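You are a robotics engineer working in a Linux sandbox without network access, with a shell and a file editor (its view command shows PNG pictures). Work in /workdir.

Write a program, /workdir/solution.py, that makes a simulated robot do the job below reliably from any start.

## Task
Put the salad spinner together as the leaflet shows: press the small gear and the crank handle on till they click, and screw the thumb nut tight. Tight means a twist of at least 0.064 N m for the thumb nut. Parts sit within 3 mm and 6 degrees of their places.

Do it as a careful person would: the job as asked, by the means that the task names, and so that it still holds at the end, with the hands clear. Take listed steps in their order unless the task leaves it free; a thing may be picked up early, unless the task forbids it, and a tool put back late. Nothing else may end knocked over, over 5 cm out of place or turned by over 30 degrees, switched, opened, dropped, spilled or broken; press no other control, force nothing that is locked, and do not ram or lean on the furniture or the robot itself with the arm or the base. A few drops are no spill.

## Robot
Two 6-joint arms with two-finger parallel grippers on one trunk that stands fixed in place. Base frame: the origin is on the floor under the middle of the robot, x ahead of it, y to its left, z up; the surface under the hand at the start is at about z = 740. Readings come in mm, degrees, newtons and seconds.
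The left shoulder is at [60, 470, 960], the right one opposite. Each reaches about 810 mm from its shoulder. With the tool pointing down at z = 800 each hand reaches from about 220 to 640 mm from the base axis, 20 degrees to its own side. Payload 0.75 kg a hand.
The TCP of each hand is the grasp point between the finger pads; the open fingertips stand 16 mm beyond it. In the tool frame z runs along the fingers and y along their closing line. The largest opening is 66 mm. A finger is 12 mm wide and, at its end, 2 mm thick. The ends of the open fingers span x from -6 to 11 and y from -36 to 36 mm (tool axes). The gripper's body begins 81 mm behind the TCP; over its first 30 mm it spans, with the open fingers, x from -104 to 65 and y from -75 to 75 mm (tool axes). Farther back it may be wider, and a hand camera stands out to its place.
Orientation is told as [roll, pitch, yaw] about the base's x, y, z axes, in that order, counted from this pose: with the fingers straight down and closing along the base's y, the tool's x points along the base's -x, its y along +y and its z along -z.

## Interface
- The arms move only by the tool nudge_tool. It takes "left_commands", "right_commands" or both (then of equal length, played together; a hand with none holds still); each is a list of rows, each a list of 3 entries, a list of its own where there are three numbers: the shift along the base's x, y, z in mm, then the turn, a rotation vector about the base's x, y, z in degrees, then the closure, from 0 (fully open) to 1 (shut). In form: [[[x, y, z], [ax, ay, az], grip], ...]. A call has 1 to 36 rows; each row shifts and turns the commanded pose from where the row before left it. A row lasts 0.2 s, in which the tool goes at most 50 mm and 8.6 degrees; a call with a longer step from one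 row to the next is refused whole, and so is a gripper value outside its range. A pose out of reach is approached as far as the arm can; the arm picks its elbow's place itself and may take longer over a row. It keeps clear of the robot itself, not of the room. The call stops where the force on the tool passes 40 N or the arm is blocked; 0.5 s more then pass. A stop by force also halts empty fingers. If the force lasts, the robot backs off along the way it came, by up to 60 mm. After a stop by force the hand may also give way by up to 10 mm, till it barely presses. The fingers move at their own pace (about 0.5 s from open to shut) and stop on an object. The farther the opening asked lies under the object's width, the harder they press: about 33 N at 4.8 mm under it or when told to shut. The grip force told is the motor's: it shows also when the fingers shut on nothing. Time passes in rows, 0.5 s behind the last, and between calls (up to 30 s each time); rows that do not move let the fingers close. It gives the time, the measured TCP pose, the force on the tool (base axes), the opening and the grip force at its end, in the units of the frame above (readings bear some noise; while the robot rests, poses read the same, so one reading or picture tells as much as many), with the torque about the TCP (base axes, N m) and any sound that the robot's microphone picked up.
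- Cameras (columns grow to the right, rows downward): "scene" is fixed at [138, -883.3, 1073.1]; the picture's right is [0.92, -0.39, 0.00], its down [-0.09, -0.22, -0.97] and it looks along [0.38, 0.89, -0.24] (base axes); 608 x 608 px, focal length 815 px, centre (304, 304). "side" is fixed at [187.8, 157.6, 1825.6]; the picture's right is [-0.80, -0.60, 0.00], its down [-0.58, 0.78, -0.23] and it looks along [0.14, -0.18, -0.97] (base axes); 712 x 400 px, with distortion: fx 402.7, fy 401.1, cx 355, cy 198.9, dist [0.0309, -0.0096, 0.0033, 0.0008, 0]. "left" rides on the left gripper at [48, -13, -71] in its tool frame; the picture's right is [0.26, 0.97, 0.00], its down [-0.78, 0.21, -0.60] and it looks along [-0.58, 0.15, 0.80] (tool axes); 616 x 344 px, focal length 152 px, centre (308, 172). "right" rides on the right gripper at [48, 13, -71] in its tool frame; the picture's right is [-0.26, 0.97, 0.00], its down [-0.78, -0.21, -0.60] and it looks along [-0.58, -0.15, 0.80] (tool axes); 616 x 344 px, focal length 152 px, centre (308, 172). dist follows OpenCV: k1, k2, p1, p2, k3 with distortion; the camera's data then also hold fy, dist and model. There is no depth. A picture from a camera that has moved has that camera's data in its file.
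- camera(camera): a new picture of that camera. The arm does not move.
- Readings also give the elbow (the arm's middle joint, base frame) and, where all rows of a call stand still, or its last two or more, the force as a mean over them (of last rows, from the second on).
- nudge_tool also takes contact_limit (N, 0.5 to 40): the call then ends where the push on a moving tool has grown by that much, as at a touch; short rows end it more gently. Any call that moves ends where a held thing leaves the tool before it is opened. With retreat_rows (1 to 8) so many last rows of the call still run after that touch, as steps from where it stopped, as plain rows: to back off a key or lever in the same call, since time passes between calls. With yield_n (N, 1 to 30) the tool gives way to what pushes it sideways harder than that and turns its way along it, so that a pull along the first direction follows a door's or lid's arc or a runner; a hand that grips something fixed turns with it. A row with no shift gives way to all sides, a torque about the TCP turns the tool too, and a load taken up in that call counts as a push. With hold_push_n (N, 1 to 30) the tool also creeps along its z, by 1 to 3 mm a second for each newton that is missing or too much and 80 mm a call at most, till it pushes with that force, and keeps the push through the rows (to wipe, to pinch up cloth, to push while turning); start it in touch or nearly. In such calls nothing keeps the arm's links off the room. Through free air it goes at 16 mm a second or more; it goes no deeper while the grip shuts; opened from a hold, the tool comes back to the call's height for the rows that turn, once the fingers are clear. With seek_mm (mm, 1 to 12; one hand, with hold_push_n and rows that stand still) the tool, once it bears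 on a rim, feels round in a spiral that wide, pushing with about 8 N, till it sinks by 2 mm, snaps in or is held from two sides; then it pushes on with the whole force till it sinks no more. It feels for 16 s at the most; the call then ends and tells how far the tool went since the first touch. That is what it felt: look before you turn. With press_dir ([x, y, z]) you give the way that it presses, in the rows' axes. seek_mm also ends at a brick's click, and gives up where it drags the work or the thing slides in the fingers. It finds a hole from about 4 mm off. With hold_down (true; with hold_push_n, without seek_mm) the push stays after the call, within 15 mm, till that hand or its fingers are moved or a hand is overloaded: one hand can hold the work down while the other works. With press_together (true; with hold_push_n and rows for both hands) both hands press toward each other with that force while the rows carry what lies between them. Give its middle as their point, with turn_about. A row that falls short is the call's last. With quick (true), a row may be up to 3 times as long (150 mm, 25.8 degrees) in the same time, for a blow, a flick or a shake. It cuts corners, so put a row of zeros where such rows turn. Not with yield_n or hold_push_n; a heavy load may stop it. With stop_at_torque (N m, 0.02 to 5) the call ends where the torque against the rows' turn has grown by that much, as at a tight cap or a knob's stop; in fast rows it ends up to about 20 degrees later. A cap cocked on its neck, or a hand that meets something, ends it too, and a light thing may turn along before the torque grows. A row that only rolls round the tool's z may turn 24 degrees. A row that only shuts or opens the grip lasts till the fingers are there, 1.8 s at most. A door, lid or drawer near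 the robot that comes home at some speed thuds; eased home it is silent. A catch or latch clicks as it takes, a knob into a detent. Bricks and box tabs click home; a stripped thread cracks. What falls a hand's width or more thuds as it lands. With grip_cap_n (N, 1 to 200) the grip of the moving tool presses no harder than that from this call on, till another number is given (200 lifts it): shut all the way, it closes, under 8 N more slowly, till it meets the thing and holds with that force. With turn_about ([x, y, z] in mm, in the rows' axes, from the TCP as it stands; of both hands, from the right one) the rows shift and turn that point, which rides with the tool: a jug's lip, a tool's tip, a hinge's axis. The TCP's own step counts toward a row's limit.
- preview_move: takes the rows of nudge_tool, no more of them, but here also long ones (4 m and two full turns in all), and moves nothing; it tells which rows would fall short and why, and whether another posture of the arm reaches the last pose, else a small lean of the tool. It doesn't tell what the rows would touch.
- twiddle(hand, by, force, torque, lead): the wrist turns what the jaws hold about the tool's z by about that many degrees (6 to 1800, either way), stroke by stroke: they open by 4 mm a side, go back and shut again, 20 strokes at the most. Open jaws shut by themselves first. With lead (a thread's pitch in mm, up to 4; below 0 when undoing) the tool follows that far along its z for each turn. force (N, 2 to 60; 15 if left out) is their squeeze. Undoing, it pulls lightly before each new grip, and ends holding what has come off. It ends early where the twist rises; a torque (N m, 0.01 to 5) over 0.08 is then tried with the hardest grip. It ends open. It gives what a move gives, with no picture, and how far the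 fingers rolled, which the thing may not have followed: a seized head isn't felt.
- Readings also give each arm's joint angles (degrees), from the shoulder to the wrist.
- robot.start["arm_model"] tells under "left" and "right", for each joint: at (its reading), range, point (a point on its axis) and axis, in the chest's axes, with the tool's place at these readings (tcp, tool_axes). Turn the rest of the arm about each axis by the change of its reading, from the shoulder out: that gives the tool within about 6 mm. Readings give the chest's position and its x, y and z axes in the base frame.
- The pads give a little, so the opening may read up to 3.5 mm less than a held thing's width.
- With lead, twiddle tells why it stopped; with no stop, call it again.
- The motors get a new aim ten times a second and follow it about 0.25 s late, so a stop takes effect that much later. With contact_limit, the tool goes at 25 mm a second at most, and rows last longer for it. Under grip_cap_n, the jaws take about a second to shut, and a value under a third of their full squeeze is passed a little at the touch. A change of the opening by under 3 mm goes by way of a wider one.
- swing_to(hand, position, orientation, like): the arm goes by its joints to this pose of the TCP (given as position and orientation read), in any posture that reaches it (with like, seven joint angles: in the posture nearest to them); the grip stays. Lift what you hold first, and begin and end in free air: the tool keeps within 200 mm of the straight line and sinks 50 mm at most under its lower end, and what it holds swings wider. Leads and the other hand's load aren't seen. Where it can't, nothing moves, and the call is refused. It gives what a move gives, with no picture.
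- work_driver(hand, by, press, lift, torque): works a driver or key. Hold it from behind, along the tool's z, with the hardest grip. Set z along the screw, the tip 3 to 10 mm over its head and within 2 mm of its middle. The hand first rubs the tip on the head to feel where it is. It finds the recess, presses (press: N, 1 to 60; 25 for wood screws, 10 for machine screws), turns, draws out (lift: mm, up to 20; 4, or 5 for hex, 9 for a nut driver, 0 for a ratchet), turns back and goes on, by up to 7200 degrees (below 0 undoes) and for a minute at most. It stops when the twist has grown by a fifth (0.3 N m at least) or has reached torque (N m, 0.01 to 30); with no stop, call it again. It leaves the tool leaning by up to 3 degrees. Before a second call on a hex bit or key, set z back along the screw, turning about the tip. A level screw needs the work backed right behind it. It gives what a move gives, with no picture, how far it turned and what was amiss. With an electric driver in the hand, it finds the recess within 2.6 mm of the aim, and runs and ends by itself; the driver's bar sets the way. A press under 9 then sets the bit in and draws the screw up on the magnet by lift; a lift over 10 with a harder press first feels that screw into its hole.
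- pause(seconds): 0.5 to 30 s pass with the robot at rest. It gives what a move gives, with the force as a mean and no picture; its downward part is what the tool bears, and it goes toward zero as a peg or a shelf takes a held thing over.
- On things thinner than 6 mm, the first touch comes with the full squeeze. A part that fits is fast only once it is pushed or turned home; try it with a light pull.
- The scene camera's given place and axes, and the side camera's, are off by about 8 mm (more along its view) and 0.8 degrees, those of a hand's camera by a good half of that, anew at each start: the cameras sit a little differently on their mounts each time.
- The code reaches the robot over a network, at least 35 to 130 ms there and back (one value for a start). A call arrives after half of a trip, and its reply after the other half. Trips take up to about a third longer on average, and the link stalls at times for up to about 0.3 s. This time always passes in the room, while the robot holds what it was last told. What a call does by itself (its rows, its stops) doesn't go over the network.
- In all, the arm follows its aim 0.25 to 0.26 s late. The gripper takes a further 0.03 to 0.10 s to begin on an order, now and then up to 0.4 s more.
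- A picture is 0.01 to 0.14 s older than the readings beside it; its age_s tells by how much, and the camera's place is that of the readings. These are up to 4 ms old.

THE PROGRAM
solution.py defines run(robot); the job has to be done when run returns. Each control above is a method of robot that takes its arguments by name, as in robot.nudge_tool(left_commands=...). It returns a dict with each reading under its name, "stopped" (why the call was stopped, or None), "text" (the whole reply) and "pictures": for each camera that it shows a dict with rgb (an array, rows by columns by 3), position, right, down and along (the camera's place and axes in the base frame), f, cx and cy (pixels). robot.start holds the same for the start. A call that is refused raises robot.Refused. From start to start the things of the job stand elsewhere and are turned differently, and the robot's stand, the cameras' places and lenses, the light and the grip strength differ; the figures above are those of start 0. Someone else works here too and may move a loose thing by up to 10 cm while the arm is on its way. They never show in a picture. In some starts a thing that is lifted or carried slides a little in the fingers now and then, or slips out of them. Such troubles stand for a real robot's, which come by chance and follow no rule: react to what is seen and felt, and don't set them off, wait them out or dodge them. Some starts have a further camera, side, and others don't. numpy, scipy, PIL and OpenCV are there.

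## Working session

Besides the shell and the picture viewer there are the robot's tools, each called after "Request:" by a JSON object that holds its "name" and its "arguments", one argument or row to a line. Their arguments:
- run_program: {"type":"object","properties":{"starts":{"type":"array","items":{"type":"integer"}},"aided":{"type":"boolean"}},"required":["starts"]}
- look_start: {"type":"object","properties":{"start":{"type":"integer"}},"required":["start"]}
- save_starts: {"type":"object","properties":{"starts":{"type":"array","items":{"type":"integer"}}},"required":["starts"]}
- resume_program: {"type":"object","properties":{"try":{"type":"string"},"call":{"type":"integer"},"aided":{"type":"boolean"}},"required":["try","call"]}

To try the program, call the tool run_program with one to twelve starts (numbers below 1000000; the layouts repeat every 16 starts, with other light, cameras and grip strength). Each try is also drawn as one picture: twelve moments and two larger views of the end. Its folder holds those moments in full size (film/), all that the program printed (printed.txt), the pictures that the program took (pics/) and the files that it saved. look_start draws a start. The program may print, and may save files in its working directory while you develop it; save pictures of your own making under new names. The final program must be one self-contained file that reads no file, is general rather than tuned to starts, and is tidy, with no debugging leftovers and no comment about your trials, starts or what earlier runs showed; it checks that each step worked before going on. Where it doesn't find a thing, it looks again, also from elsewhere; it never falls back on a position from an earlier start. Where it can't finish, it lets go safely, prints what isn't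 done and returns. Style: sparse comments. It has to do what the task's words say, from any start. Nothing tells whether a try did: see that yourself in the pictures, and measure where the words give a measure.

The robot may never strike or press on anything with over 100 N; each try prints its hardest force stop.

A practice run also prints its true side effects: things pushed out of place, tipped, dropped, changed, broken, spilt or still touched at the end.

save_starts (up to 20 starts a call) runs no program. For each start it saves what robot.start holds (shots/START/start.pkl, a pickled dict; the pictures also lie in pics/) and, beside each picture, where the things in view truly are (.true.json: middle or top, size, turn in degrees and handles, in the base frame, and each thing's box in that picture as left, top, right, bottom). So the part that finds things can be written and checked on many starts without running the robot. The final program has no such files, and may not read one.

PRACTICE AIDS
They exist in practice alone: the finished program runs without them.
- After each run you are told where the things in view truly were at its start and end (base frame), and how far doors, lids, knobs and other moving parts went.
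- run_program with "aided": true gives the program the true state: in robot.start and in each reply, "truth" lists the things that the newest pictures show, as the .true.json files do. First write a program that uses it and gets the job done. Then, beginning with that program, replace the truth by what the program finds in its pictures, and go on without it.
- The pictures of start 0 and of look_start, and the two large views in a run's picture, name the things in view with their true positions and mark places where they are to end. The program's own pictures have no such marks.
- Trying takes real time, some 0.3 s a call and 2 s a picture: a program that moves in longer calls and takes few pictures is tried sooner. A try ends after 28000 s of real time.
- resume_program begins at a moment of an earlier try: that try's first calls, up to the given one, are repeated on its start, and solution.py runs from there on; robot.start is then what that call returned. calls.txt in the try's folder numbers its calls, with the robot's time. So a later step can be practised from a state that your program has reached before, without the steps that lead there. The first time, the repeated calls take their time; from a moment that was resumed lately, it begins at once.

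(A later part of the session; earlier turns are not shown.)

```bash
cd /workdir && cat src/40_arm.py
```

```text
# ---------------------------------------------------------------- the arms

STIFFNESS = 4.0  # N m per degree, shoulder and elbow
REACH = 585.0  # shoulder to wrist, with the elbow still a little bent
OPEN = 66.0


class Link:
    """The robot, its latest readings and what its microphone has picked up."""

    def __init__(self, robot):
        self.robot, self.reading, self.heard = robot, robot.start, ""

    def call(self, name, **arguments):
        reply = getattr(self.robot, name)(**arguments)
        if "clock" in reply:
            self.reading = reply
        self.heard += str(reply.get("heard") or "")
        return reply


class Arm:
    """Poses are true ones: the joints' readings plus the offsets that the pictures have shown."""

    def __init__(self, link, side):
        self.link, self.side, self.shoulder = link, side, shoulder(side)
        self.offset, self.lead, self.bias = np.zeros(6), np.zeros(6), np.zeros(3)
        self.lens, self.gain = mount(side), np.ones(3)
        self.closure, self.holds, self.held, self.command = 0.0, None, None, DOWN

    def read(self, name):
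        return np.asarray(self.link.reading[f"{self.side}_{name}"], float)

    @property
    def joints(self):
        R = Rotation.from_euler("xyz", self.read("orientation"), degrees=True).as_matrix() @ DOWN
        return inverse(self.side, self.read("position"), R)

    @property
    def pose(self):
        return self.forward(self.joints)

    @property
    def width(self):
        return float(self.read("gripper_width"))

    def forward(self, q):
        return forward(self.side, q + self.offset)

    def inverse(self, p, R):
        return inverse(self.side, p, R) - self.offset

    def stretch(self, p, R):
        return norm(p - 200 * R[:, 2] - self.shoulder)

    def drawn_in(self, p, R):
        """The nearest place at that height which is in reach."""
        wrist = p - 200 * R[:, 2] - self.shoulder
        return p - unit(flat(wrist)) * max(0.0, norm(wrist[:2]) - np.sqrt(REACH ** 2 - wrist[2] ** 2))

    def look(self):
        return View(self, self.link.call("camera", camera=self.side)["pictures"][self.side], self.width)

    def play_rows(self, rows, **limits):
        """Plays rows of (shift, turn) and keeps track of the commanded orientation."""
        for i in range(0, len(rows), 36):
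            batch = [[list(map(float, shift)), list(map(float, turn)), self.closure] for shift, turn in rows[i:i + 36]]
            stopped = self.link.call("nudge_tool", **{f"{self.side}_commands": batch}, **limits)["stopped"]
            if stopped:
                self.lead, self.command = np.zeros(6), forward(self.side, self.joints)[1]
                return stopped
            for _, turn, _ in batch:
                self.command = rot(turn) @ self.command
        return None

    def roll(self, angle, step=23.0, **limits):
        """Turns the last joint alone."""
        count = int(abs(angle) / step) + 1
        return self.play_rows([(np.zeros(3), self.command[:, 2] * angle / count)] * count, **limits)

    def send(self, path):
        """Commands these joint angles, one row each."""
        poses = [forward(self.side, q) for q in [self.joints + self.lead, *path]]
        rows = []
        for (p0, R0), (p1, R1) in zip(poses, poses[1:]):
            shift, turn = p1 - p0, rotvec(R1 @ R0.T)
            parts = int(max(norm(shift) / 48, norm(turn) / 8.4)) + 1
            rows += [(shift / parts, turn / parts)] * parts
        stopped = self.play_rows(rows)
        if not stopped:
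            self.lead = path[-1] - self.joints
        return stopped

    def play(self):
        """How many degrees friction holds each joint behind its command."""
        p, R = self.pose
        return np.array([0.15, 0.13 + 0.0016 * norm(flat(p - 200 * R[:, 2] - self.shoulder)), 0.38, 0.1, 0.17, 0.1])

    def move(self, p, R, step=30.0):
        """A straight move, with each joint's command leading it by its play."""
        p0, start, play = self.pose[0], self.joints, self.play()
        change = self.inverse(p, R) - start
        count = int(max(norm(p - p0) / step, np.abs(change).max() / 6.5)) + 1
        last, lead, way, path = start, np.clip(self.lead, -play, play), np.zeros(6), []
        for t in np.arange(1, count + 1) / count:
            q = self.inverse(p0 + (p - p0) * t, self.forward(start + change * t)[1])
            way = np.where(np.abs(q - last) > 0.04 / count, np.sign(q - last), way)
            lead = np.where(way != 0, way * play, lead * 0.8)
            path.append(q + lead)
            last = q
        stopped = self.send(path)
        if not stopped:
            play = self.play()
            moved = ((self.joints - start) * way > 0.1) | (np.abs(change) > 2)
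            self.lead = np.where(moved, way * play, np.clip(self.lead, -play, play))
        return stopped

    def turn_joints(self, change):
        """Turns single joints; the others keep their commands."""
        play, start = self.play(), self.joints
        stopped = self.send([start + change + np.where(change == 0, np.clip(self.lead, -play, play), np.sign(change) * play)])
        self.lead = np.where((self.joints - start) * np.sign(change) > 0.1, np.sign(change) * play, np.clip(self.lead, -play, play))
        return stopped

    def lever(self, point):
        """How far a point of the tool moves for each degree of each joint."""
        q = self.joints
        places = [p + R @ point for p, R in map(self.forward, [q, *(q + 0.01 * np.eye(6))])]
        return 100 * (np.array(places[1:]) - places[0])

    def lower(self, p, R):
        """Comes down on the pose in shrinking steps, so that the big joints don't reverse."""
        for _ in range(5):
            gap = self.pose[0][2] - p[2]
            if gap < 1.5 and norm(flat(self.pose[0] - p)) < 2.5:
                break
            if self.move(p + UP * 0.4 * gap * (gap > 7), R, 12.0):
                break

    def aim(self, point, target, tolerance):
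        """Swings the wrist until the shoulder alone would bring that point of the tool down on the target."""
        for _ in range(8):
            p, R = self.pose
            lever, miss = self.lever(point), target - p - R @ point
            miss -= lever[1] * miss[2] / lever[1, 2]
            change = np.linalg.solve(lever[3:5, :2].T, miss[:2])
            change *= np.abs(change) * np.linalg.norm(lever[3:5, :2], axis=1) > tolerance
            if not change.any():
                break
            self.turn_joints(np.r_[0, 0, 0, np.clip(change, -1, 1), 0])

    def dip(self, depth):
        return self.turn_joints(np.eye(6)[1] * depth / -self.lever(np.zeros(3))[1, 2])

    def travel(self, p, R, height, step=35.0):
        """Up to that height, across, and down to the pose."""
        p0, R0 = self.pose
        legs = [(flat(p0, height), R0)] if p0[2] < height - 8 else []
        legs += [(flat(p, height), R)] if p[2] < height - 8 else []
        for q, Q in [(self.drawn_in(*leg), leg[1]) for leg in legs] + [(p, R)]:
            if self.move(q, Q, step):
                raise Failed(f"the {self.side} arm met something on its way")

    def grip(self, width, **limits):
        self.closure = float(np.clip(1 - width / OPEN, 0, 1))
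        self.play_rows([(np.zeros(3), np.zeros(3))] * 2, **limits)

    def push(self, p, R, force, step=4.0):
        """Goes down to the pose; where it is blocked it presses with up to that force. Gives the height left.

        The shoulder and elbow lead by what an upright force bends them, so nothing is dragged sideways.
        """
        load, play, self.link.heard = 0.0, self.play(), ""
        for _ in range(40):
            z, q = self.pose[0][2], self.joints
            if z < p[2] + 0.7:
                break
            change = self.inverse(flat(p, max(z - step, p[2])), R) - q
            bend = -np.degrees(self.lever(np.zeros(3))[:, 2]) * [0, 1, 1, 0, 0, 0] * load / 1000 / STIFFNESS
            lead = np.where(np.abs(change) > 0.15, np.sign(change) * play, np.clip(self.lead, -play, play))
            if self.send([q + change + np.r_[lead[0], play[1], lead[2:]] + bend]):
                break
            sunk = z - self.pose[0][2]
            if "snap" in self.link.heard:
                force = 0.0
            if sunk < 0.8:
                if load >= force:
                    break
                load = min(load + 4.0, force)
            elif sunk > 0.7 * step:
                load = max(load - 8.0, 0.0)
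        left = self.pose[0][2] - p[2]
        self.send([self.joints])
        return left

    def part_pose(self):
        p, R = self.pose
        return Pose(p + R @ self.held.p, R @ self.held.R)

    def tool_pose(self, p, R):
        """The tool's pose that brings the held part to this pose."""
        tool = R @ self.held.R.T
        return p - tool @ self.held.p, tool


class Calibration:
    """Finds the joints' offsets from round parts that lie level, at a known height, and are seen more than once."""

    def __init__(self, arms):
        self.arms, self.sightings = list(arms), []

    def add(self, view, name, pose, height, group):
        pose = fit(SHAPES[name], [view], pose, (3, 2, 1.5), (50, 50, 50), 20.0)
        if pose.support < 0.8 or pose.count < 60:
            return
        spread = np.linalg.inv(pose.info)[:5, :5] * 0.7 + np.diag([0.5, 0.5, 0.7, 0.2, 0.2]) ** 2
        self.sightings.append((view.arm, inverse(view.arm.side, *view.read), view.R.T @ (pose.p - view.p),
                               view.R.T @ pose.R[:, 2], np.linalg.cholesky(np.linalg.inv(spread)).T, height, group))

    def update(self):
        groups = list({s[-1]: 0 for s in self.sightings})

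        def seen(x):
            for arm, q, p, axis, weight, height, group in self.sightings:
                tool_p, tool_R = forward(arm.side, q + x[:12].reshape(2, 6)[self.arms.index(arm)])
                yield tool_p + tool_R @ p, np.degrees(tool_R @ axis), weight, height, groups.index(group)

        def misses(x):
            return np.concatenate([weight @ np.r_[p - flat(x[12 + 2 * i:], height), -axis[1], axis[0]]
                                   for p, axis, weight, height, i in seen(x)])

        if not groups:
            return
        x = np.concatenate([arm.offset for arm in self.arms])
        x = np.concatenate([x] + [np.median([s[0][:2] for s in seen(x) if s[-1] == i], 0) for i in range(len(groups))])
        usual = np.tile([0.9, 1.0, 1.5, 2.2, 2.2, 2.5], 2)
        for scale in (8.0, 2.0):
            x, _ = solve(misses, x, scale, lambda v: v[:12] / usual, steps=3)
        for arm, offset in zip(self.arms, x[:12].reshape(2, 6)):
            arm.offset = offset
```

```bash
cd /workdir && cat src/50_job.py; cat build.py hook.py xr.py
```

```text
# ---------------------------------------------------------------- the job

TIPS = {"basket": 14, "disc": 11, "lid": 10.5, "gear": 2, "wheel": 10, "nut": 3.5, "handle": 10}
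WIDTHS = {"basket": 23.6, "disc": 10.5, "lid": 27, "gear": 31, "wheel": 20.4, "nut": 25.6, "handle": 22}
HEIGHTS = {"bowl": 86, "basket": 64, "disc": 44, "lid": 54, "gear": 14, "wheel": 37, "nut": 14, "handle": 30}
SMALL = ("gear", "wheel", "nut", "handle")


def tool_frame(yaw, lean):
    return spin(yaw) @ rot([0, -lean, 0]) @ DOWN


def gripper_points(width):
    body = np.mgrid[-104:66:13, -75:76:15, -81:-80].reshape(3, -1).T
    camera = np.mgrid[35:66:15, -30:31:15, -62:-61].reshape(3, -1).T
    fingers = [(a + (b - a) * t) for s in finger_solids(width) for a, b in zip(s[:4], s[4:]) for t in (0, 0.5)]
    return np.vstack([body, camera, fingers])


class Job:
    def __init__(self, robot):
        self.link = Link(robot)
        self.arms = {side: Arm(self.link, side) for side in SIDE}
        self.calibration = Calibration(self.arms.values())
        self.parts, self.mounted, self.views = {}, [], []
        self.ceiling = 870.0

    # ------------------------------------------------------------ looking round

    def take(self, side):
        """That arm, with the other one out of its way."""
        for arm in self.arms.values():
            rest = np.array([300.0, 350.0 * SIDE[arm.side], 1000.0])
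            if arm.side != side and norm(arm.pose[0] - rest) > 40:
                arm.travel(rest, DOWN, 960.0, 45.0)
        return self.arms[side]

    def facing(self, arm, p, reach=REACH):
        """The most upright pose of the tool at p, looking away from the shoulder."""
        yaw = heading(p - arm.shoulder)
        lean = next((a for a in range(41) if arm.stretch(p, tool_frame(yaw, a)) < reach), 40)
        return yaw, lean

    def look_from(self, arm, p):
        R = tool_frame(*self.facing(arm, p))
        arm.closure = 0.0
        arm.travel(arm.drawn_in(p, R), R, self.ceiling + 25, 45.0)
        return arm.look()

    def set_up_cameras(self):
        start = self.link.reading
        for side, arm in self.arms.items():
            views = [View(arm, start["pictures"][side], arm.width)] if side in start["pictures"] else [arm.look()]
            arm.bias = views[0].read[0] - arm.read("position")
            for x in (320, 500):
                arm.travel(np.array([x, 240.0 * SIDE[side], 1000.0]), DOWN, 960.0, 45.0)
                views.append(arm.look())
            arm.lens = calibrate_lens(side, [v for v in views if v.width > 60])
            for view in views:
                view.place().maps.clear()
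            arm.gain = white_balance(views[1])
            for view in views:
                view.maps.clear()
            self.views += views

    def survey(self):
        self.set_up_cameras()
        for view in self.views:
            for name in ("lid", "disc"):
                pose = detect(view, name)
                if pose and pose.score > 0.7:
                    self.calibration.add(view, name, pose, TABLE + 4, name)
        self.calibration.update()
        self.find_parts(FACES)
        for side, name in (("left", "disc"), ("right", "lid")):
            arm = self.take(side)
            for back in (70, -30):
                p = self.parts[name].p
                view = self.look_from(arm, flat(p - back * unit(flat(p - arm.shoulder)), 865.0))
                pose = detect(view, name, near=p, within=120)
                if pose:
                    self.calibration.add(view, name, pose, TABLE + 4, name)
            self.calibration.update()
        self.find_parts(FACES)

    def find_parts(self, names):
        for name in names:
            avoid = [(self.parts[n].p, 85) for n in ("bowl", "lid", "disc", "basket") if name in SMALL and n in self.parts]
            found = [(pose.score / (1 + (norm(flat(pose.p - view.eye)) / 400) ** 2), i, pose)
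                     for i, view in enumerate(self.views) for pose in [detect(view.place(), name, avoid=avoid)] if pose]
            if found:
                self.parts[name] = max(found)[2]

    # ------------------------------------------------------------ picking up

    def obstacles(self, name):
        """Upright cylinders: x, y, radius, top."""
        found = [(*pose.p[:2], 92 if other == "bowl" else FACES[other][0] + 3, pose.p[2] + HEIGHTS[other] + 8 * (other == "bowl"))
                 for other, pose in self.parts.items() if other != name]
        return np.array(found)

    def grasp_pose(self, name, pose, R):
        low = min((R @ [x, 0, 15.65])[2] for x in (-1, 8.65))
        return flat(pose.p - R @ [0.3 if name == "nut" else 2.5, 0, 10], pose.p[2] + TIPS[name] - low)

    def plan_grasp(self, arm, name, pose, lean):
        """The cost and the tool's pose of the best grasp that leans by at least that much."""
        natural = heading(pose.p - arm.shoulder)
        middle, span = (heading(-pose.R[:, 0]), 20) if name in ("lid", "wheel") else (natural, 150)
        points, obstacles, best = gripper_points(WIDTHS[name] + 18), self.obstacles(name), (np.inf, None, None)
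        for turn in range(-span, span + 1, 10):
            for tilt in np.arange(lean, 41, 2.0):
                R = tool_frame(middle + turn, tilt)
                p = self.grasp_pose(name, pose, R)
                if arm.stretch(p + 40 * UP, R) < REACH:
                    world = (p + points @ R.T)[:, None]
                    gap = np.maximum(np.linalg.norm(world[..., :2] - obstacles[:, :2], axis=2) - obstacles[:, 2],
                                     world[..., 2] - obstacles[:, 3]).min()
                    roll = abs(arm.inverse(p, R)[5])
                    cost = tilt - lean + abs(turn) / span * 3 + 2 * max(12 - gap, 0) + 5 * max(roll - 160, 0)
                    best = min(best, (cost, p, R), key=lambda c: c[0])
                    break
        return best

    def pick(self, arm, name, lean):
        for attempt in range(6):
            _, p, R = self.plan_grasp(arm, name, self.parts[name], lean)
            arm.closure = 0.0
            arm.travel(arm.drawn_in(p + 45 * UP, R), R, self.ceiling + 25 if norm(flat(arm.pose[0] - p)) > 25 else 0)
            view = arm.look()
            pose = detect(view, name, self.parts[name].p[2], self.parts[name].p, 120)
            if pose is None:
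                raise Failed(f"{name} not found")
            self.parts[name] = pose
            _, q, Q = self.plan_grasp(arm, name, pose, lean)
            if norm(q - p) > 20 or norm(rotvec(Q @ R.T)) > 25:
                continue
            arm.closure = 1 - (WIDTHS[name] + 18) / OPEN
            arm.move(q + 24 * UP, Q)
            arm.lower(q, Q)
            arm.grip(0)
            p, R = arm.pose
            arm.holds, arm.held = name, Pose(R.T @ (pose.p - p) * [1, 0, 1], R.T @ pose.R)
            arm.move(p + 25 * UP, R, 8.0)
            return

    def measure_held(self, arm, view):
        name = arm.holds
        guess = Pose(view.p + view.R @ arm.held.p, view.R @ arm.held.R)
        pose = fit(HELD[name], [view], slide(HELD[name], view, guess), (4, 2, 1.5), (3, 1, 3), (1.0, 3.0),
                   3.0 if name in ("gear", "wheel") else 0.01, spin(heading(view.R[:, 1]) - 90))
        arm.held = Pose(view.R.T @ (pose.p - view.p), view.R.T @ pose.R)
        view.hide([pose.p + solid @ pose.R.T for solid in SHAPES[name].solids])
        return pose

    def move_bowl(self, arm, spot):
        pose = detect(self.look_from(arm, flat(self.parts["bowl"].p, 880)), "bowl", TABLE, self.parts["bowl"].p, 130)
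        out = unit(flat(arm.shoulder - pose.p))
        R = rot(np.cross(UP, out) * 11) @ spin(heading(out * SIDE[arm.side]) - 90) @ DOWN
        p = flat(pose.p + out * 85.5 - R[:, 0] * 2.5, TABLE + 80)
        arm.closure = 0.45
        arm.travel(p - 45 * R[:, 2], R, 0)
        arm.move(p - 15 * R[:, 2], R, 10.0)
        arm.lower(p, R)
        arm.grip(0)
        p, R = arm.pose
        there = p + flat(spot - pose.p)
        arm.move(p + 45 * UP, R, 8.0)
        arm.move(there + 45 * UP, R, 12.0)
        arm.lower(there - 3 * UP, R)
        arm.grip(30)
        arm.move(arm.pose[0] - 50 * R[:, 2], R, 15.0)
        self.parts["bowl"] = Pose(flat(spot, TABLE))
import sys,glob,pickle,base64
# usage: build.py [exp.py [run tag]]   (no args: final program)
src=''.join(open(f).read() for f in sorted(glob.glob('/workdir/src/*.py')))
if len(sys.argv)>1:
    src+=open('/workdir/hook.py').read()
    blob=None
    if len(sys.argv)>2:
        d=pickle.load(open(glob.glob(f'/workdir/runs/{sys.argv[2]}*/log.pkl')[0],'rb')); b=d['states'][sys.argv[3]]; print('resume at call',pickle.loads(b)['call']); blob=base64.b64encode(b).decode()
    src+=f'\nSTATE={blob!r}\n'+open(sys.argv[1]).read()
open('/workdir/solution.py','w').write(src); compile(src,'s','exec')


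# ================================================================ dev hooks
import pickle, base64, traceback, time
np.set_printoptions(precision=2, suppress=True, linewidth=220)
LOG, FITS, STATES, TRUTH = [], [], {}, {}
_call, _look, _fit = Link.call, Arm.look, fit
KNOWN = ('left_', 'right_', 'chest', 'clock', 'taken', 'stops so far', 'left joints', 'right joints')
def call(self, name, **k):
    r = _call(self, name, **k)
    LOG.append((name, k, {a: b for a, b in r.items() if a != 'pictures'}))
    for t in r.get('truth', []): TRUTH[t['name'].split()[1]] = t
    for l in r['text'].splitlines():
        if not l.startswith(KNOWN): print(f'   [{len(LOG)}] {l[:170]}')
    return r
Link.call = call
_vinit = View.__init__
VIEWS = []
def vinit(self, arm, picture, width):
    _vinit(self, arm, picture, width); self.index = len(VIEWS); self.call = len(LOG)
    VIEWS.append(dict(side=arm.side, call=len(LOG), width=width, picture={**{a: b for a, b in picture.items() if a != 'rgb'}, 'png': cv2.imencode('.png', np.ascontiguousarray(picture['rgb']))[1]}, truth=dict(TRUTH)))
View.__init__ = vinit
def fit(shape, views, guess, *a, **k):
    r = _fit(shape, views, guess, *a, **k); v = views[0]
    name = next((n for D in (SHAPES, HELD) for n, s in D.items() if s is shape), next(("peg "+n for n, s in PEGS.items() if s is shape), None) or '?')
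    FITS.append(dict(view=v.index, name=name, guess=(guess.p, guess.R), args=(a, k), result=(r.p, r.R, r.support, r.count), hidden=v.hidden,
                     arm=(v.arm.offset.copy(), v.arm.lens, v.arm.gain, v.arm.bias), by=traceback.extract_stack()[-2].name, by2=traceback.extract_stack()[-3].name))
    return r
def freeze(o):
    if isinstance(o, Pose): return ('Pose', dict(o.__dict__))
    if isinstance(o, dict): return {a: freeze(b) for a, b in o.items()}
    return o
def thaw(o):
    if isinstance(o, tuple) and len(o) == 2 and isinstance(o[0], str) and o[0] == 'Pose':
        p = Pose([0, 0, 0]); p.__dict__.update(o[1]); return p
    if isinstance(o, dict): return {a: thaw(b) for a, b in o.items()}
    return o
def mark(job, tag):
    STATES[tag] = pickle.dumps(dict(call=len(LOG), job={a: freeze(b) for a, b in job.__dict__.items() if a not in ('link', 'arms', 'calibration', 'views')},
        arms={s: {a: freeze(b) for a, b in m.__dict__.items() if a != 'link'} for s, m in job.arms.items()},
        sight=[(s[0].side,) + tuple(s[1:]) for s in job.calibration.sightings]))
    print(f'== {tag} at call {len(LOG)} clock {job.link.reading["clock"]} pics {len(VIEWS)}')
def restore(job, blob):
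    d = pickle.loads(base64.b64decode(blob)); job.__dict__.update(thaw(d['job']))
    for s, m in job.arms.items(): m.__dict__.update(thaw(d['arms'][s]))
    job.calibration.sightings = [(job.arms[s[0]],) + tuple(s[1:]) for s in d['sight']]
def dump():
    pickle.dump(dict(log=LOG, fits=FITS, views=VIEWS, states=STATES), open('log.pkl', 'wb'))
def tr(name):
    t = TRUTH.get(name)
    return f"true {t['centre'][:2]} z{t['foot_top_z']} yaw{t['yaw']} tilt{t['tilt']}" if t else ''
def ps(p): return f'{p.p} tilt {rotvec(swing(UP, p.R[:, 2]))[:2]} yaw {heading(p.R[:, 0]):.1f} s{p.support:.2f}/{p.count}'
def run(robot):
    for t in robot.start.get('truth', []): TRUTH[t['name'].split()[1]] = t
    j=Job(robot)
    if STATE: restore(j,STATE)
    try: go(j)
    except Exception: traceback.print_exc(file=__import__('sys').stdout)
    dump()
```

```bash
cd /workdir && for f in x5.py x6.py x7.py x8.py; do echo "#### $f"; tail -n +$(( $(wc -l < xr.py) + 1 )) $f; done; cat t22.py lg.py dev.py util.py
```

```text
#### x5.py
    j.survey()
    for n,p in j.parts.items(): print(n,ps(p),tr(n))
    for a in j.arms.values(): print(a.side,a.offset,a.gain,a.bias)
    mark(j,'survey')
    j.move_bowl(j.take('right'),np.array([390.,-5,740])); print(tr('bowl')); mark(j,'bowl')
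    for name,under,side,zu,entry,seat in (('basket','bowl','left',740,765,749),('disc','basket','left',749,813,807),('lid','disc','right',807,851,820)):
        arm=j.take(side); c=j.parts['bowl'].p
        v=j.look_from(arm,flat(c,j.ceiling+20)); t=detect(v,under,zu,c,120); print('target',ps(t),tr(under))
        lean=j.facing(arm,flat(t.p,885 if name=='lid' else 850),570)[1]
        j.pick(arm,name,lean); print('held',lean,arm.width,arm.held.p,ps(arm.part_pose()),tr(name))
        part=arm.part_pose(); turn=heading(t.p-arm.shoulder)-heading(arm.pose[1][:,1])+90 if name!='lid' else heading(arm.shoulder-t.p)-heading(part.R[:,0])
        Q=spin(heading(part.R[:,0])+turn); top=880 if name=='lid' else 856
        p,R=arm.tool_pose(flat(t.p,top),Q); arm.travel(arm.drawn_in(p,R),R,p[2],25.); print('meas',ps(j.measure_held(arm,arm.look())),arm.width,arm.held.p,tr(name))
        if name=='basket': arm.move(*arm.tool_pose(flat(t.p,825),Q),12.)
        arm.lower(*arm.tool_pose(flat(t.p,entry+7),Q)); print('low',ps(arm.part_pose()),tr(name))
        arm.aim(arm.held.p,flat(t.p,entry),.7); print('aim',ps(arm.part_pose()),tr(name))
        arm.dip(arm.part_pose().p[2]-entry+3); print('dip',ps(arm.part_pose()),tr(name))
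        left=arm.push(*arm.tool_pose(flat(t.p,seat-6),Q),4.); print('push',left,ps(arm.part_pose()),tr(name))
        arm.grip(WIDTHS[name]+14); p,R=arm.pose; arm.holds=None; arm.move(p+UP*35,R,10.)
        v=j.look_from(arm,flat(c,j.ceiling+35)); t=detect(v,name,seat,c,60); print('after',ps(t),tr(name))
        j.parts[name]=t; j.ceiling=max(j.ceiling,t.p[2]+HEIGHTS[name]+10)
        mark(j,name)
#### x6.py
def go(j):
    arm=j.arms['right']; lid=j.parts['lid']; name='gear'
    j.pick(arm,name,j.facing(arm,flat(lid.p,880),570)[1]); print('held',arm.width,arm.held.p,ps(arm.part_pose()),tr(name))
    out=unit(flat(lid.p-arm.shoulder)); tip=lid.at(0,31)
    Q=spin(heading(arm.part_pose().R[:,0])+heading(out)-heading(arm.pose[1][:,1])+90)
    for k,(up,far) in enumerate(((45,0),(30,10),(14,25),(14,-45))):
        p,R=arm.tool_pose(tip+UP*up+out*far,Q)
        if k: arm.move(p,R,12.)
        else: arm.travel(p,R,p[2],25.)
        v=arm.look(); h=j.measure_held(arm,v); l=fit(SHAPES['lid'],[v],lid,(6,3,2,1.5),(10,10,3),1.5)
        t=fit(PEGS['gear'],[v],Pose(l.at(0,31),l.R),(4,2,1.5),(3,3,.01),.01)
        print('held',arm.held.p,ps(h),tr(name)); print('   lid',ps(l),'peg',t.p,t.support,t.count)
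        if k==2: peg,held=t.p,arm.held
    arm.held=held; mark(j,'hover')
    arm.move(*arm.tool_pose(peg+UP*25,Q)); arm.lower(*arm.tool_pose(peg+UP*7,Q)); print('low',ps(arm.part_pose()),tr(name))
    arm.aim(arm.held.p,peg,.4); print('aim',ps(arm.part_pose()),tr(name)); mark(j,'aimed')
    arm.dip(arm.part_pose().p[2]-peg[2]+4); print('dip',ps(arm.part_pose()),arm.read('ft_force'),tr(name))
    _send=arm.send
    def send(path):
        r=_send(path); print('   ',ps(arm.part_pose())[:48],arm.read('ft_force'),tr(name),tr('lid')[:20]); return r
    arm.send=send
    print('left',arm.push(*arm.tool_pose(peg-UP*14,Q),28.)); del arm.send
    j.measure_held(arm,arm.look()); print(arm.held.p)
    arm.grip(WIDTHS[name]+14); p,R=arm.pose; arm.holds=None; arm.move(p+UP*45,R,10.)
    v=j.look_from(arm,flat(lid.p-out*15,j.ceiling+25)); t=detect(v,name,841,lid.p,40); print('after',ps(t),tr(name),tr('lid'))
    j.parts[name]=t; mark(j,name)
#### x7.py
def verbose(arm,name):
    _send=arm.send
    def send(path):
        r=_send(path); print('   ',ps(arm.part_pose())[:58],arm.read('ft_force'),tr(name),tr('gear')[5:]); return r
    arm.send=send
def go(j):
    arm=j.arms['right']; lid=j.parts['lid']; name='wheel'; gear=j.parts['gear']
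    v=arm.look(); lid=detect(v,'lid',820,lid.p,30)
    stud=fit(PEGS['wheel'],[v],Pose(lid.at(STUD,54)),(4,2,1.5),(2,2,.01),.01).p; j.parts['lid']=lid
    phi=heading(gear.p-stud); alpha=wrap(heading(gear.R[:,0])-phi-180,30); yaw=phi+180+wrap(6-.4*alpha,12); print('stud',stud,phi,alpha,yaw)
    j.pick(arm,name,j.facing(arm,flat(stud,905),570)[1]); print('held',arm.width,arm.held.p,ps(arm.part_pose()),tr(name))
    out=unit(flat(lid.p-arm.shoulder)); side=np.cross(UP,out); Q=spin(yaw)
    for k,(up,far,s) in enumerate(((32,0,0),(25,0,50),(25,0,-50))):
        p,R=arm.tool_pose(stud+UP*up+out*far+side*s,Q)
        if k: arm.move(p,R,12.)
        else: arm.travel(p,R,p[2],25.)
        v=arm.look(); h=j.measure_held(arm,v); l=fit(SHAPES['lid'],[v],lid,(6,3,2,1.5),(10,10,3),1.5)
        t=fit(PEGS['wheel'],[v],Pose(l.at(STUD,54),l.R),(4,2,1.5),(3,3,.01),.01)
        print('held',arm.held.p,ps(h),tr(name)); print('   lid',ps(l),'peg',t.p,t.support,t.count)
    peg=stud
    arm.move(*arm.tool_pose(peg+UP*25,Q)); arm.lower(*arm.tool_pose(peg+UP*7,Q)); print('low',ps(arm.part_pose()),tr(name))
    arm.aim(arm.held.p,peg,.4); print('aim',ps(arm.part_pose()),tr(name))
    arm.dip(arm.part_pose().p[2]-peg[2]+4); print('dip',ps(arm.part_pose()),arm.read('ft_force'),tr(name))
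    verbose(arm,name); print('left',arm.push(*arm.tool_pose(peg-UP*36,Q),8.)); del arm.send
    j.measure_held(arm,arm.look()); print(arm.held.p)
    arm.grip(WIDTHS[name]+14); p,R=arm.pose; arm.holds=None; arm.move(p+UP*45,R,10.)
    v=j.look_from(arm,flat(stud-out*15,j.ceiling+25)); t=detect(v,name,842,stud,40); print('after',ps(t),tr(name),tr('lid'))
    j.parts[name]=wheel=t; mark(j,name)
    name='nut'
    j.pick(arm,name,0); print('held',arm.width,arm.held.p,ps(arm.part_pose()),tr(name))
    Q=spin(heading(arm.part_pose().R[:,0])+heading(out)-heading(arm.pose[1][:,1])+90); peg=wheel.at(0,32)
    for k,(up,far,s) in enumerate(((30,10,0),(14,25,0))):
        p,R=arm.tool_pose(peg+UP*up+out*far+side*s,Q)
        if k: arm.move(p,R,12.)
        else: arm.travel(p,R,p[2],25.)
        v=arm.look(); h=j.measure_held(arm,v); l=fit(SHAPES['wheel'],[v],wheel,(4,2,1.5),(5,5,2),1.,3.)
        print('held',arm.held.p,ps(h),tr(name)); print('   wheel',ps(l))
    peg=l.at(0,32)
    arm.move(*arm.tool_pose(peg+UP*25,Q)); arm.lower(*arm.tool_pose(peg+UP*7,Q)); print('low',ps(arm.part_pose()),tr(name))
    arm.aim(arm.held.p,peg,.4); print('aim',ps(arm.part_pose()),tr(name))
    arm.dip(arm.part_pose().p[2]-peg[2]+4); print('dip',ps(arm.part_pose()),arm.read('ft_force'),tr(name))
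    verbose(arm,name); print('left',arm.push(*arm.tool_pose(peg-UP*10,Q),4.)); del arm.send
    j.measure_held(arm,arm.look()); print(arm.held.p); mark(j,'nut on')
#### x8.py
def go(j):
    arm=j.arms['right']; stud=arm.part_pose().p
    def st(tag,r=None):
        p,R=arm.pose; print(f'{tag:6}',p-flat(stud,15.65),'q6',round(arm.joints[5],1),'F',arm.read('ft_force'),'T',arm.read('torque')[2],'w',arm.width,arm.read('grasp_force'),tr('nut')[5:],tr('lid')[5:18],tr('lid')[34:],tr('wheel')[34:],tr('bowl')[5:18],tr('bowl')[34:])
    st('start')
    for k in range(8):
        arm.roll(3,3.1); st('turn')
    arm.grip(36); st('open'); arm.roll(-120); arm.grip(0,grip_cap_n=200); st('grip')
    for k in range(12):
        arm.roll(3,3.1); st('turn')
    arm.grip(36); st('open'); arm.roll(-40); arm.look(); st('back')
    r=j.link.call('twiddle',hand='right',by=90,force=15,torque=0.075,lead=1.25); st('twid')
    arm.look(); st('end')
from lg import *
def wood_map(views):
    corner,size=np.array([160.,-640]),(150,320)
    seen=[v.from_above(v.colour('wood')*v.clear(),TABLE,corner,size,4.) for v in views]
    return np.max(seen,0)
ims=[]
r=Run('014'); sets=[[r.view(i) for i in range(6)]]
for s in (2,12,13,15):
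    V,arms=views_of(f'009_start{s}',s); vs=list(V.values()); print(s,[(v.arm.side[0],v.p.round()) for v in vs][:8]); sets.append([v for v in vs if v.p[2]>940])
for s in (0,1,3,5,6,7,8,9,10,11,14): sets.append([start_view(s,h) for h in SIDE])
for vs in sets:
    m=wood_map(vs); im=cv2.resize((m[::-1,::-1]*255).astype(np.uint8),None,fx=1.6,fy=1.6); im[:2]=128; im[:,:2]=128; ims.append(im)
sheet(ims,3)
from dev import *
def ori(o): return Rotation.from_euler('xyz',o,degrees=True).as_matrix()@DOWN
class Run:
    def __init__(s,tag):
        s.dir=glob.glob(f'/workdir/runs/{tag}*/')[0]; s.d=pickle.load(open(s.dir+'log.pkl','rb')); s.log=s.d['log']; s.fits=s.d['fits']; s.cache={}
    def view(s,i,arm=None,hidden=()):
        r=s.d['views'][i]; a=FakeArm(r['side'])
        if arm is None: arm=next((f['arm'] for f in s.fits[::-1] if f['view']==i),None) or next(f['arm'] for f in s.fits[::-1] if s.d['views'][f['view']]['side']==r['side'])
        a.offset,a.lens,a.gain,a.bias=arm
        pic=dict(r['picture']); pic['rgb']=cv2.imdecode(pic['png'],1); v=View(a,pic,r['width']); v.hide(hidden); v.truth=r['truth']; v.call=r['call']; return v
    def calls(s,a,b,h):
        for i in range(a,min(b,len(s.log))):
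            n,k,r=s.log[i]
            if 'clock' not in r: print(i+1,n,k); continue
            rows=k.get(h+'_commands'); d=np.sum([x[0] for x in rows],0) if rows else None; w=np.sum([x[1] for x in rows],0) if rows else None
            print(i+1,n[:5],r['clock'],'n',len(rows or ()),d,w,'->',r[h+'_position'],r[h+'_orientation'],'F',r[h+'_ft_force'],'w',r[h+'_gripper_width'],r['stopped'] or '')
    def show(s,sel,n=5,size=380,name='a'):
        ims=[]
        for f in sel:
            v=s.view(f['view'],f['arm'],f['hidden']); p,R,su,c=f['result']
            ims.append(draw(v,PEGS[f['name'][4:]] if 'peg' in f['name'] else SHAPES[f['name']],Pose(p,R),size,text=f"v{f['view']} {f['name']} {f['by']} {su:.2f}/{c}"))
        sheet(ims,n,name)
    def pics(s,idx,n=3,k=1,name='a'):
        sheet([cv2.resize(cv2.imdecode(s.d['views'][i]['picture']['png'],1)[...,::-1],None,fx=k,fy=k,interpolation=cv2.INTER_CUBIC) for i in idx],n,name)
import glob,pickle,json,sys,time
exec(''.join(open(f).read() for f in sorted(glob.glob('/workdir/src/[123]*.py'))))
from util import load,truth,crop
np.set_printoptions(precision=2,suppress=True,linewidth=200)
class FakeArm:
    def __init__(s,side): s.side=side; s.lens=mount(side); s.gain=np.ones(3); s.bias=np.zeros(3); s.offset=np.zeros(6)
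    def forward(s,q): return forward(s.side,q+s.offset)
def start_view(s,h):
    st=load(s); a=FakeArm(h); v=View(a,st['pictures'][h],st[h+'_gripper_width'])
    a.lens=calibrate_lens(h,[v]); v.place(); v.maps={}; a.gain=white_balance(v); v.maps={}
    return v
def views_of(run,start):
    L=pickle.load(open(f'/workdir/runs/{run}/log.pkl','rb')); st=load(start); last=st
    arms={h:FakeArm(h) for h in SIDE}; V={}
    for h in SIDE: V[h]=View(arms[h],st['pictures'][h],st[h+'_gripper_width'])
    for i,(n,k,r) in enumerate(L):
        if 'left_position' in r: last=r
        if n=='camera' and k['camera'] in SIDE:
            h=k['camera']; V[i]=View(arms[h],r['pictures'][h],last[h+'_gripper_width']); V[i].reading=last
    for h in SIDE:
        o=[v for v in V.values() if v.arm.side==h and v.width>60][:4]
        arms[h].lens=calibrate_lens(h,o); V[h].place(); V[h].maps={}; arms[h].gain=white_balance(V[h])
    for v in V.values(): v.place(); v.maps={}
    return V,arms
def draw(view,shape,pose,size=440,half=None,gam=.8,text=''):
    E=shape.outline(view,pose.p,pose.R,1.5)
    U=np.vstack([e[1] for e in E]) if E else view.pixels(pose.p)[None]
    c=(U.min(0)+U.max(0))/2; half=half or max(np.ptp(U,axis=0).max()*.58,15); k=size/2/half
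    o=cv2.warpAffine(np.ascontiguousarray(view.rgb[...,::-1]),np.array([[k,0,size/2-k*c[0]],[0,k,size/2-k*c[1]]]),(size,size),flags=cv2.INTER_CUBIC)
    o=(255*(np.clip(o,0,255)/255)**gam).astype(np.uint8)
    for u in U: cv2.circle(o,tuple(np.rint(((u-c)*k+size/2)*16).astype(int)),12,(255,0,255),-1,cv2.LINE_AA,4)
    if text: cv2.putText(o,text,(3,13),0,.42,(0,255,255),1,cv2.LINE_AA)
    return o
def sheet(ims,n=3,name='a'):
    ims=list(ims)
    while len(ims)%n: ims.append(np.zeros_like(ims[0]))
    cv2.imwrite(f'/workdir/v/{name}.png',np.vstack([np.hstack(ims[i:i+n]) for i in range(0,len(ims),n)]))
import pickle,cv2,numpy as np,json,glob
def load(s): return pickle.load(open(f'/workdir/shots/{s}/start.pkl','rb'))
def truth(s):
    T={}
    for f in glob.glob(f'/workdir/shots/{s}/pics/*.true.json'):
        for t in json.load(open(f))['things']: T[t['name']]=t
    return T
def crop(im,x0,y0,x1,y1,k):
    return cv2.resize(im[y0:y1,x0:x1],None,fx=k,fy=k,interpolation=cv2.INTER_CUBIC)
def grid(im,x0,y0,x1,y1,k,st=20,gam=.6):
    o=crop(im,x0,y0,x1,y1,k); o=(255*(o/255)**gam).astype(np.uint8)
    for x in range(-(-x0//st)*st,x1,st):
        cv2.putText(o,str(x),(int((x-x0+.5)*k)-10,10),0,.35,(255,0,0),1)
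        for y in range(-(-y0//st)*st,y1,st): cv2.circle(o,(int((x-x0+.5)*k),int((y-y0+.5)*k)),1,(0,0,255),-1)
    for y in range(-(-y0//st)*st,y1,st): cv2.putText(o,str(y),(0,int((y-y0+.5)*k)+4),0,.35,(255,0,0),1)
    return o
```

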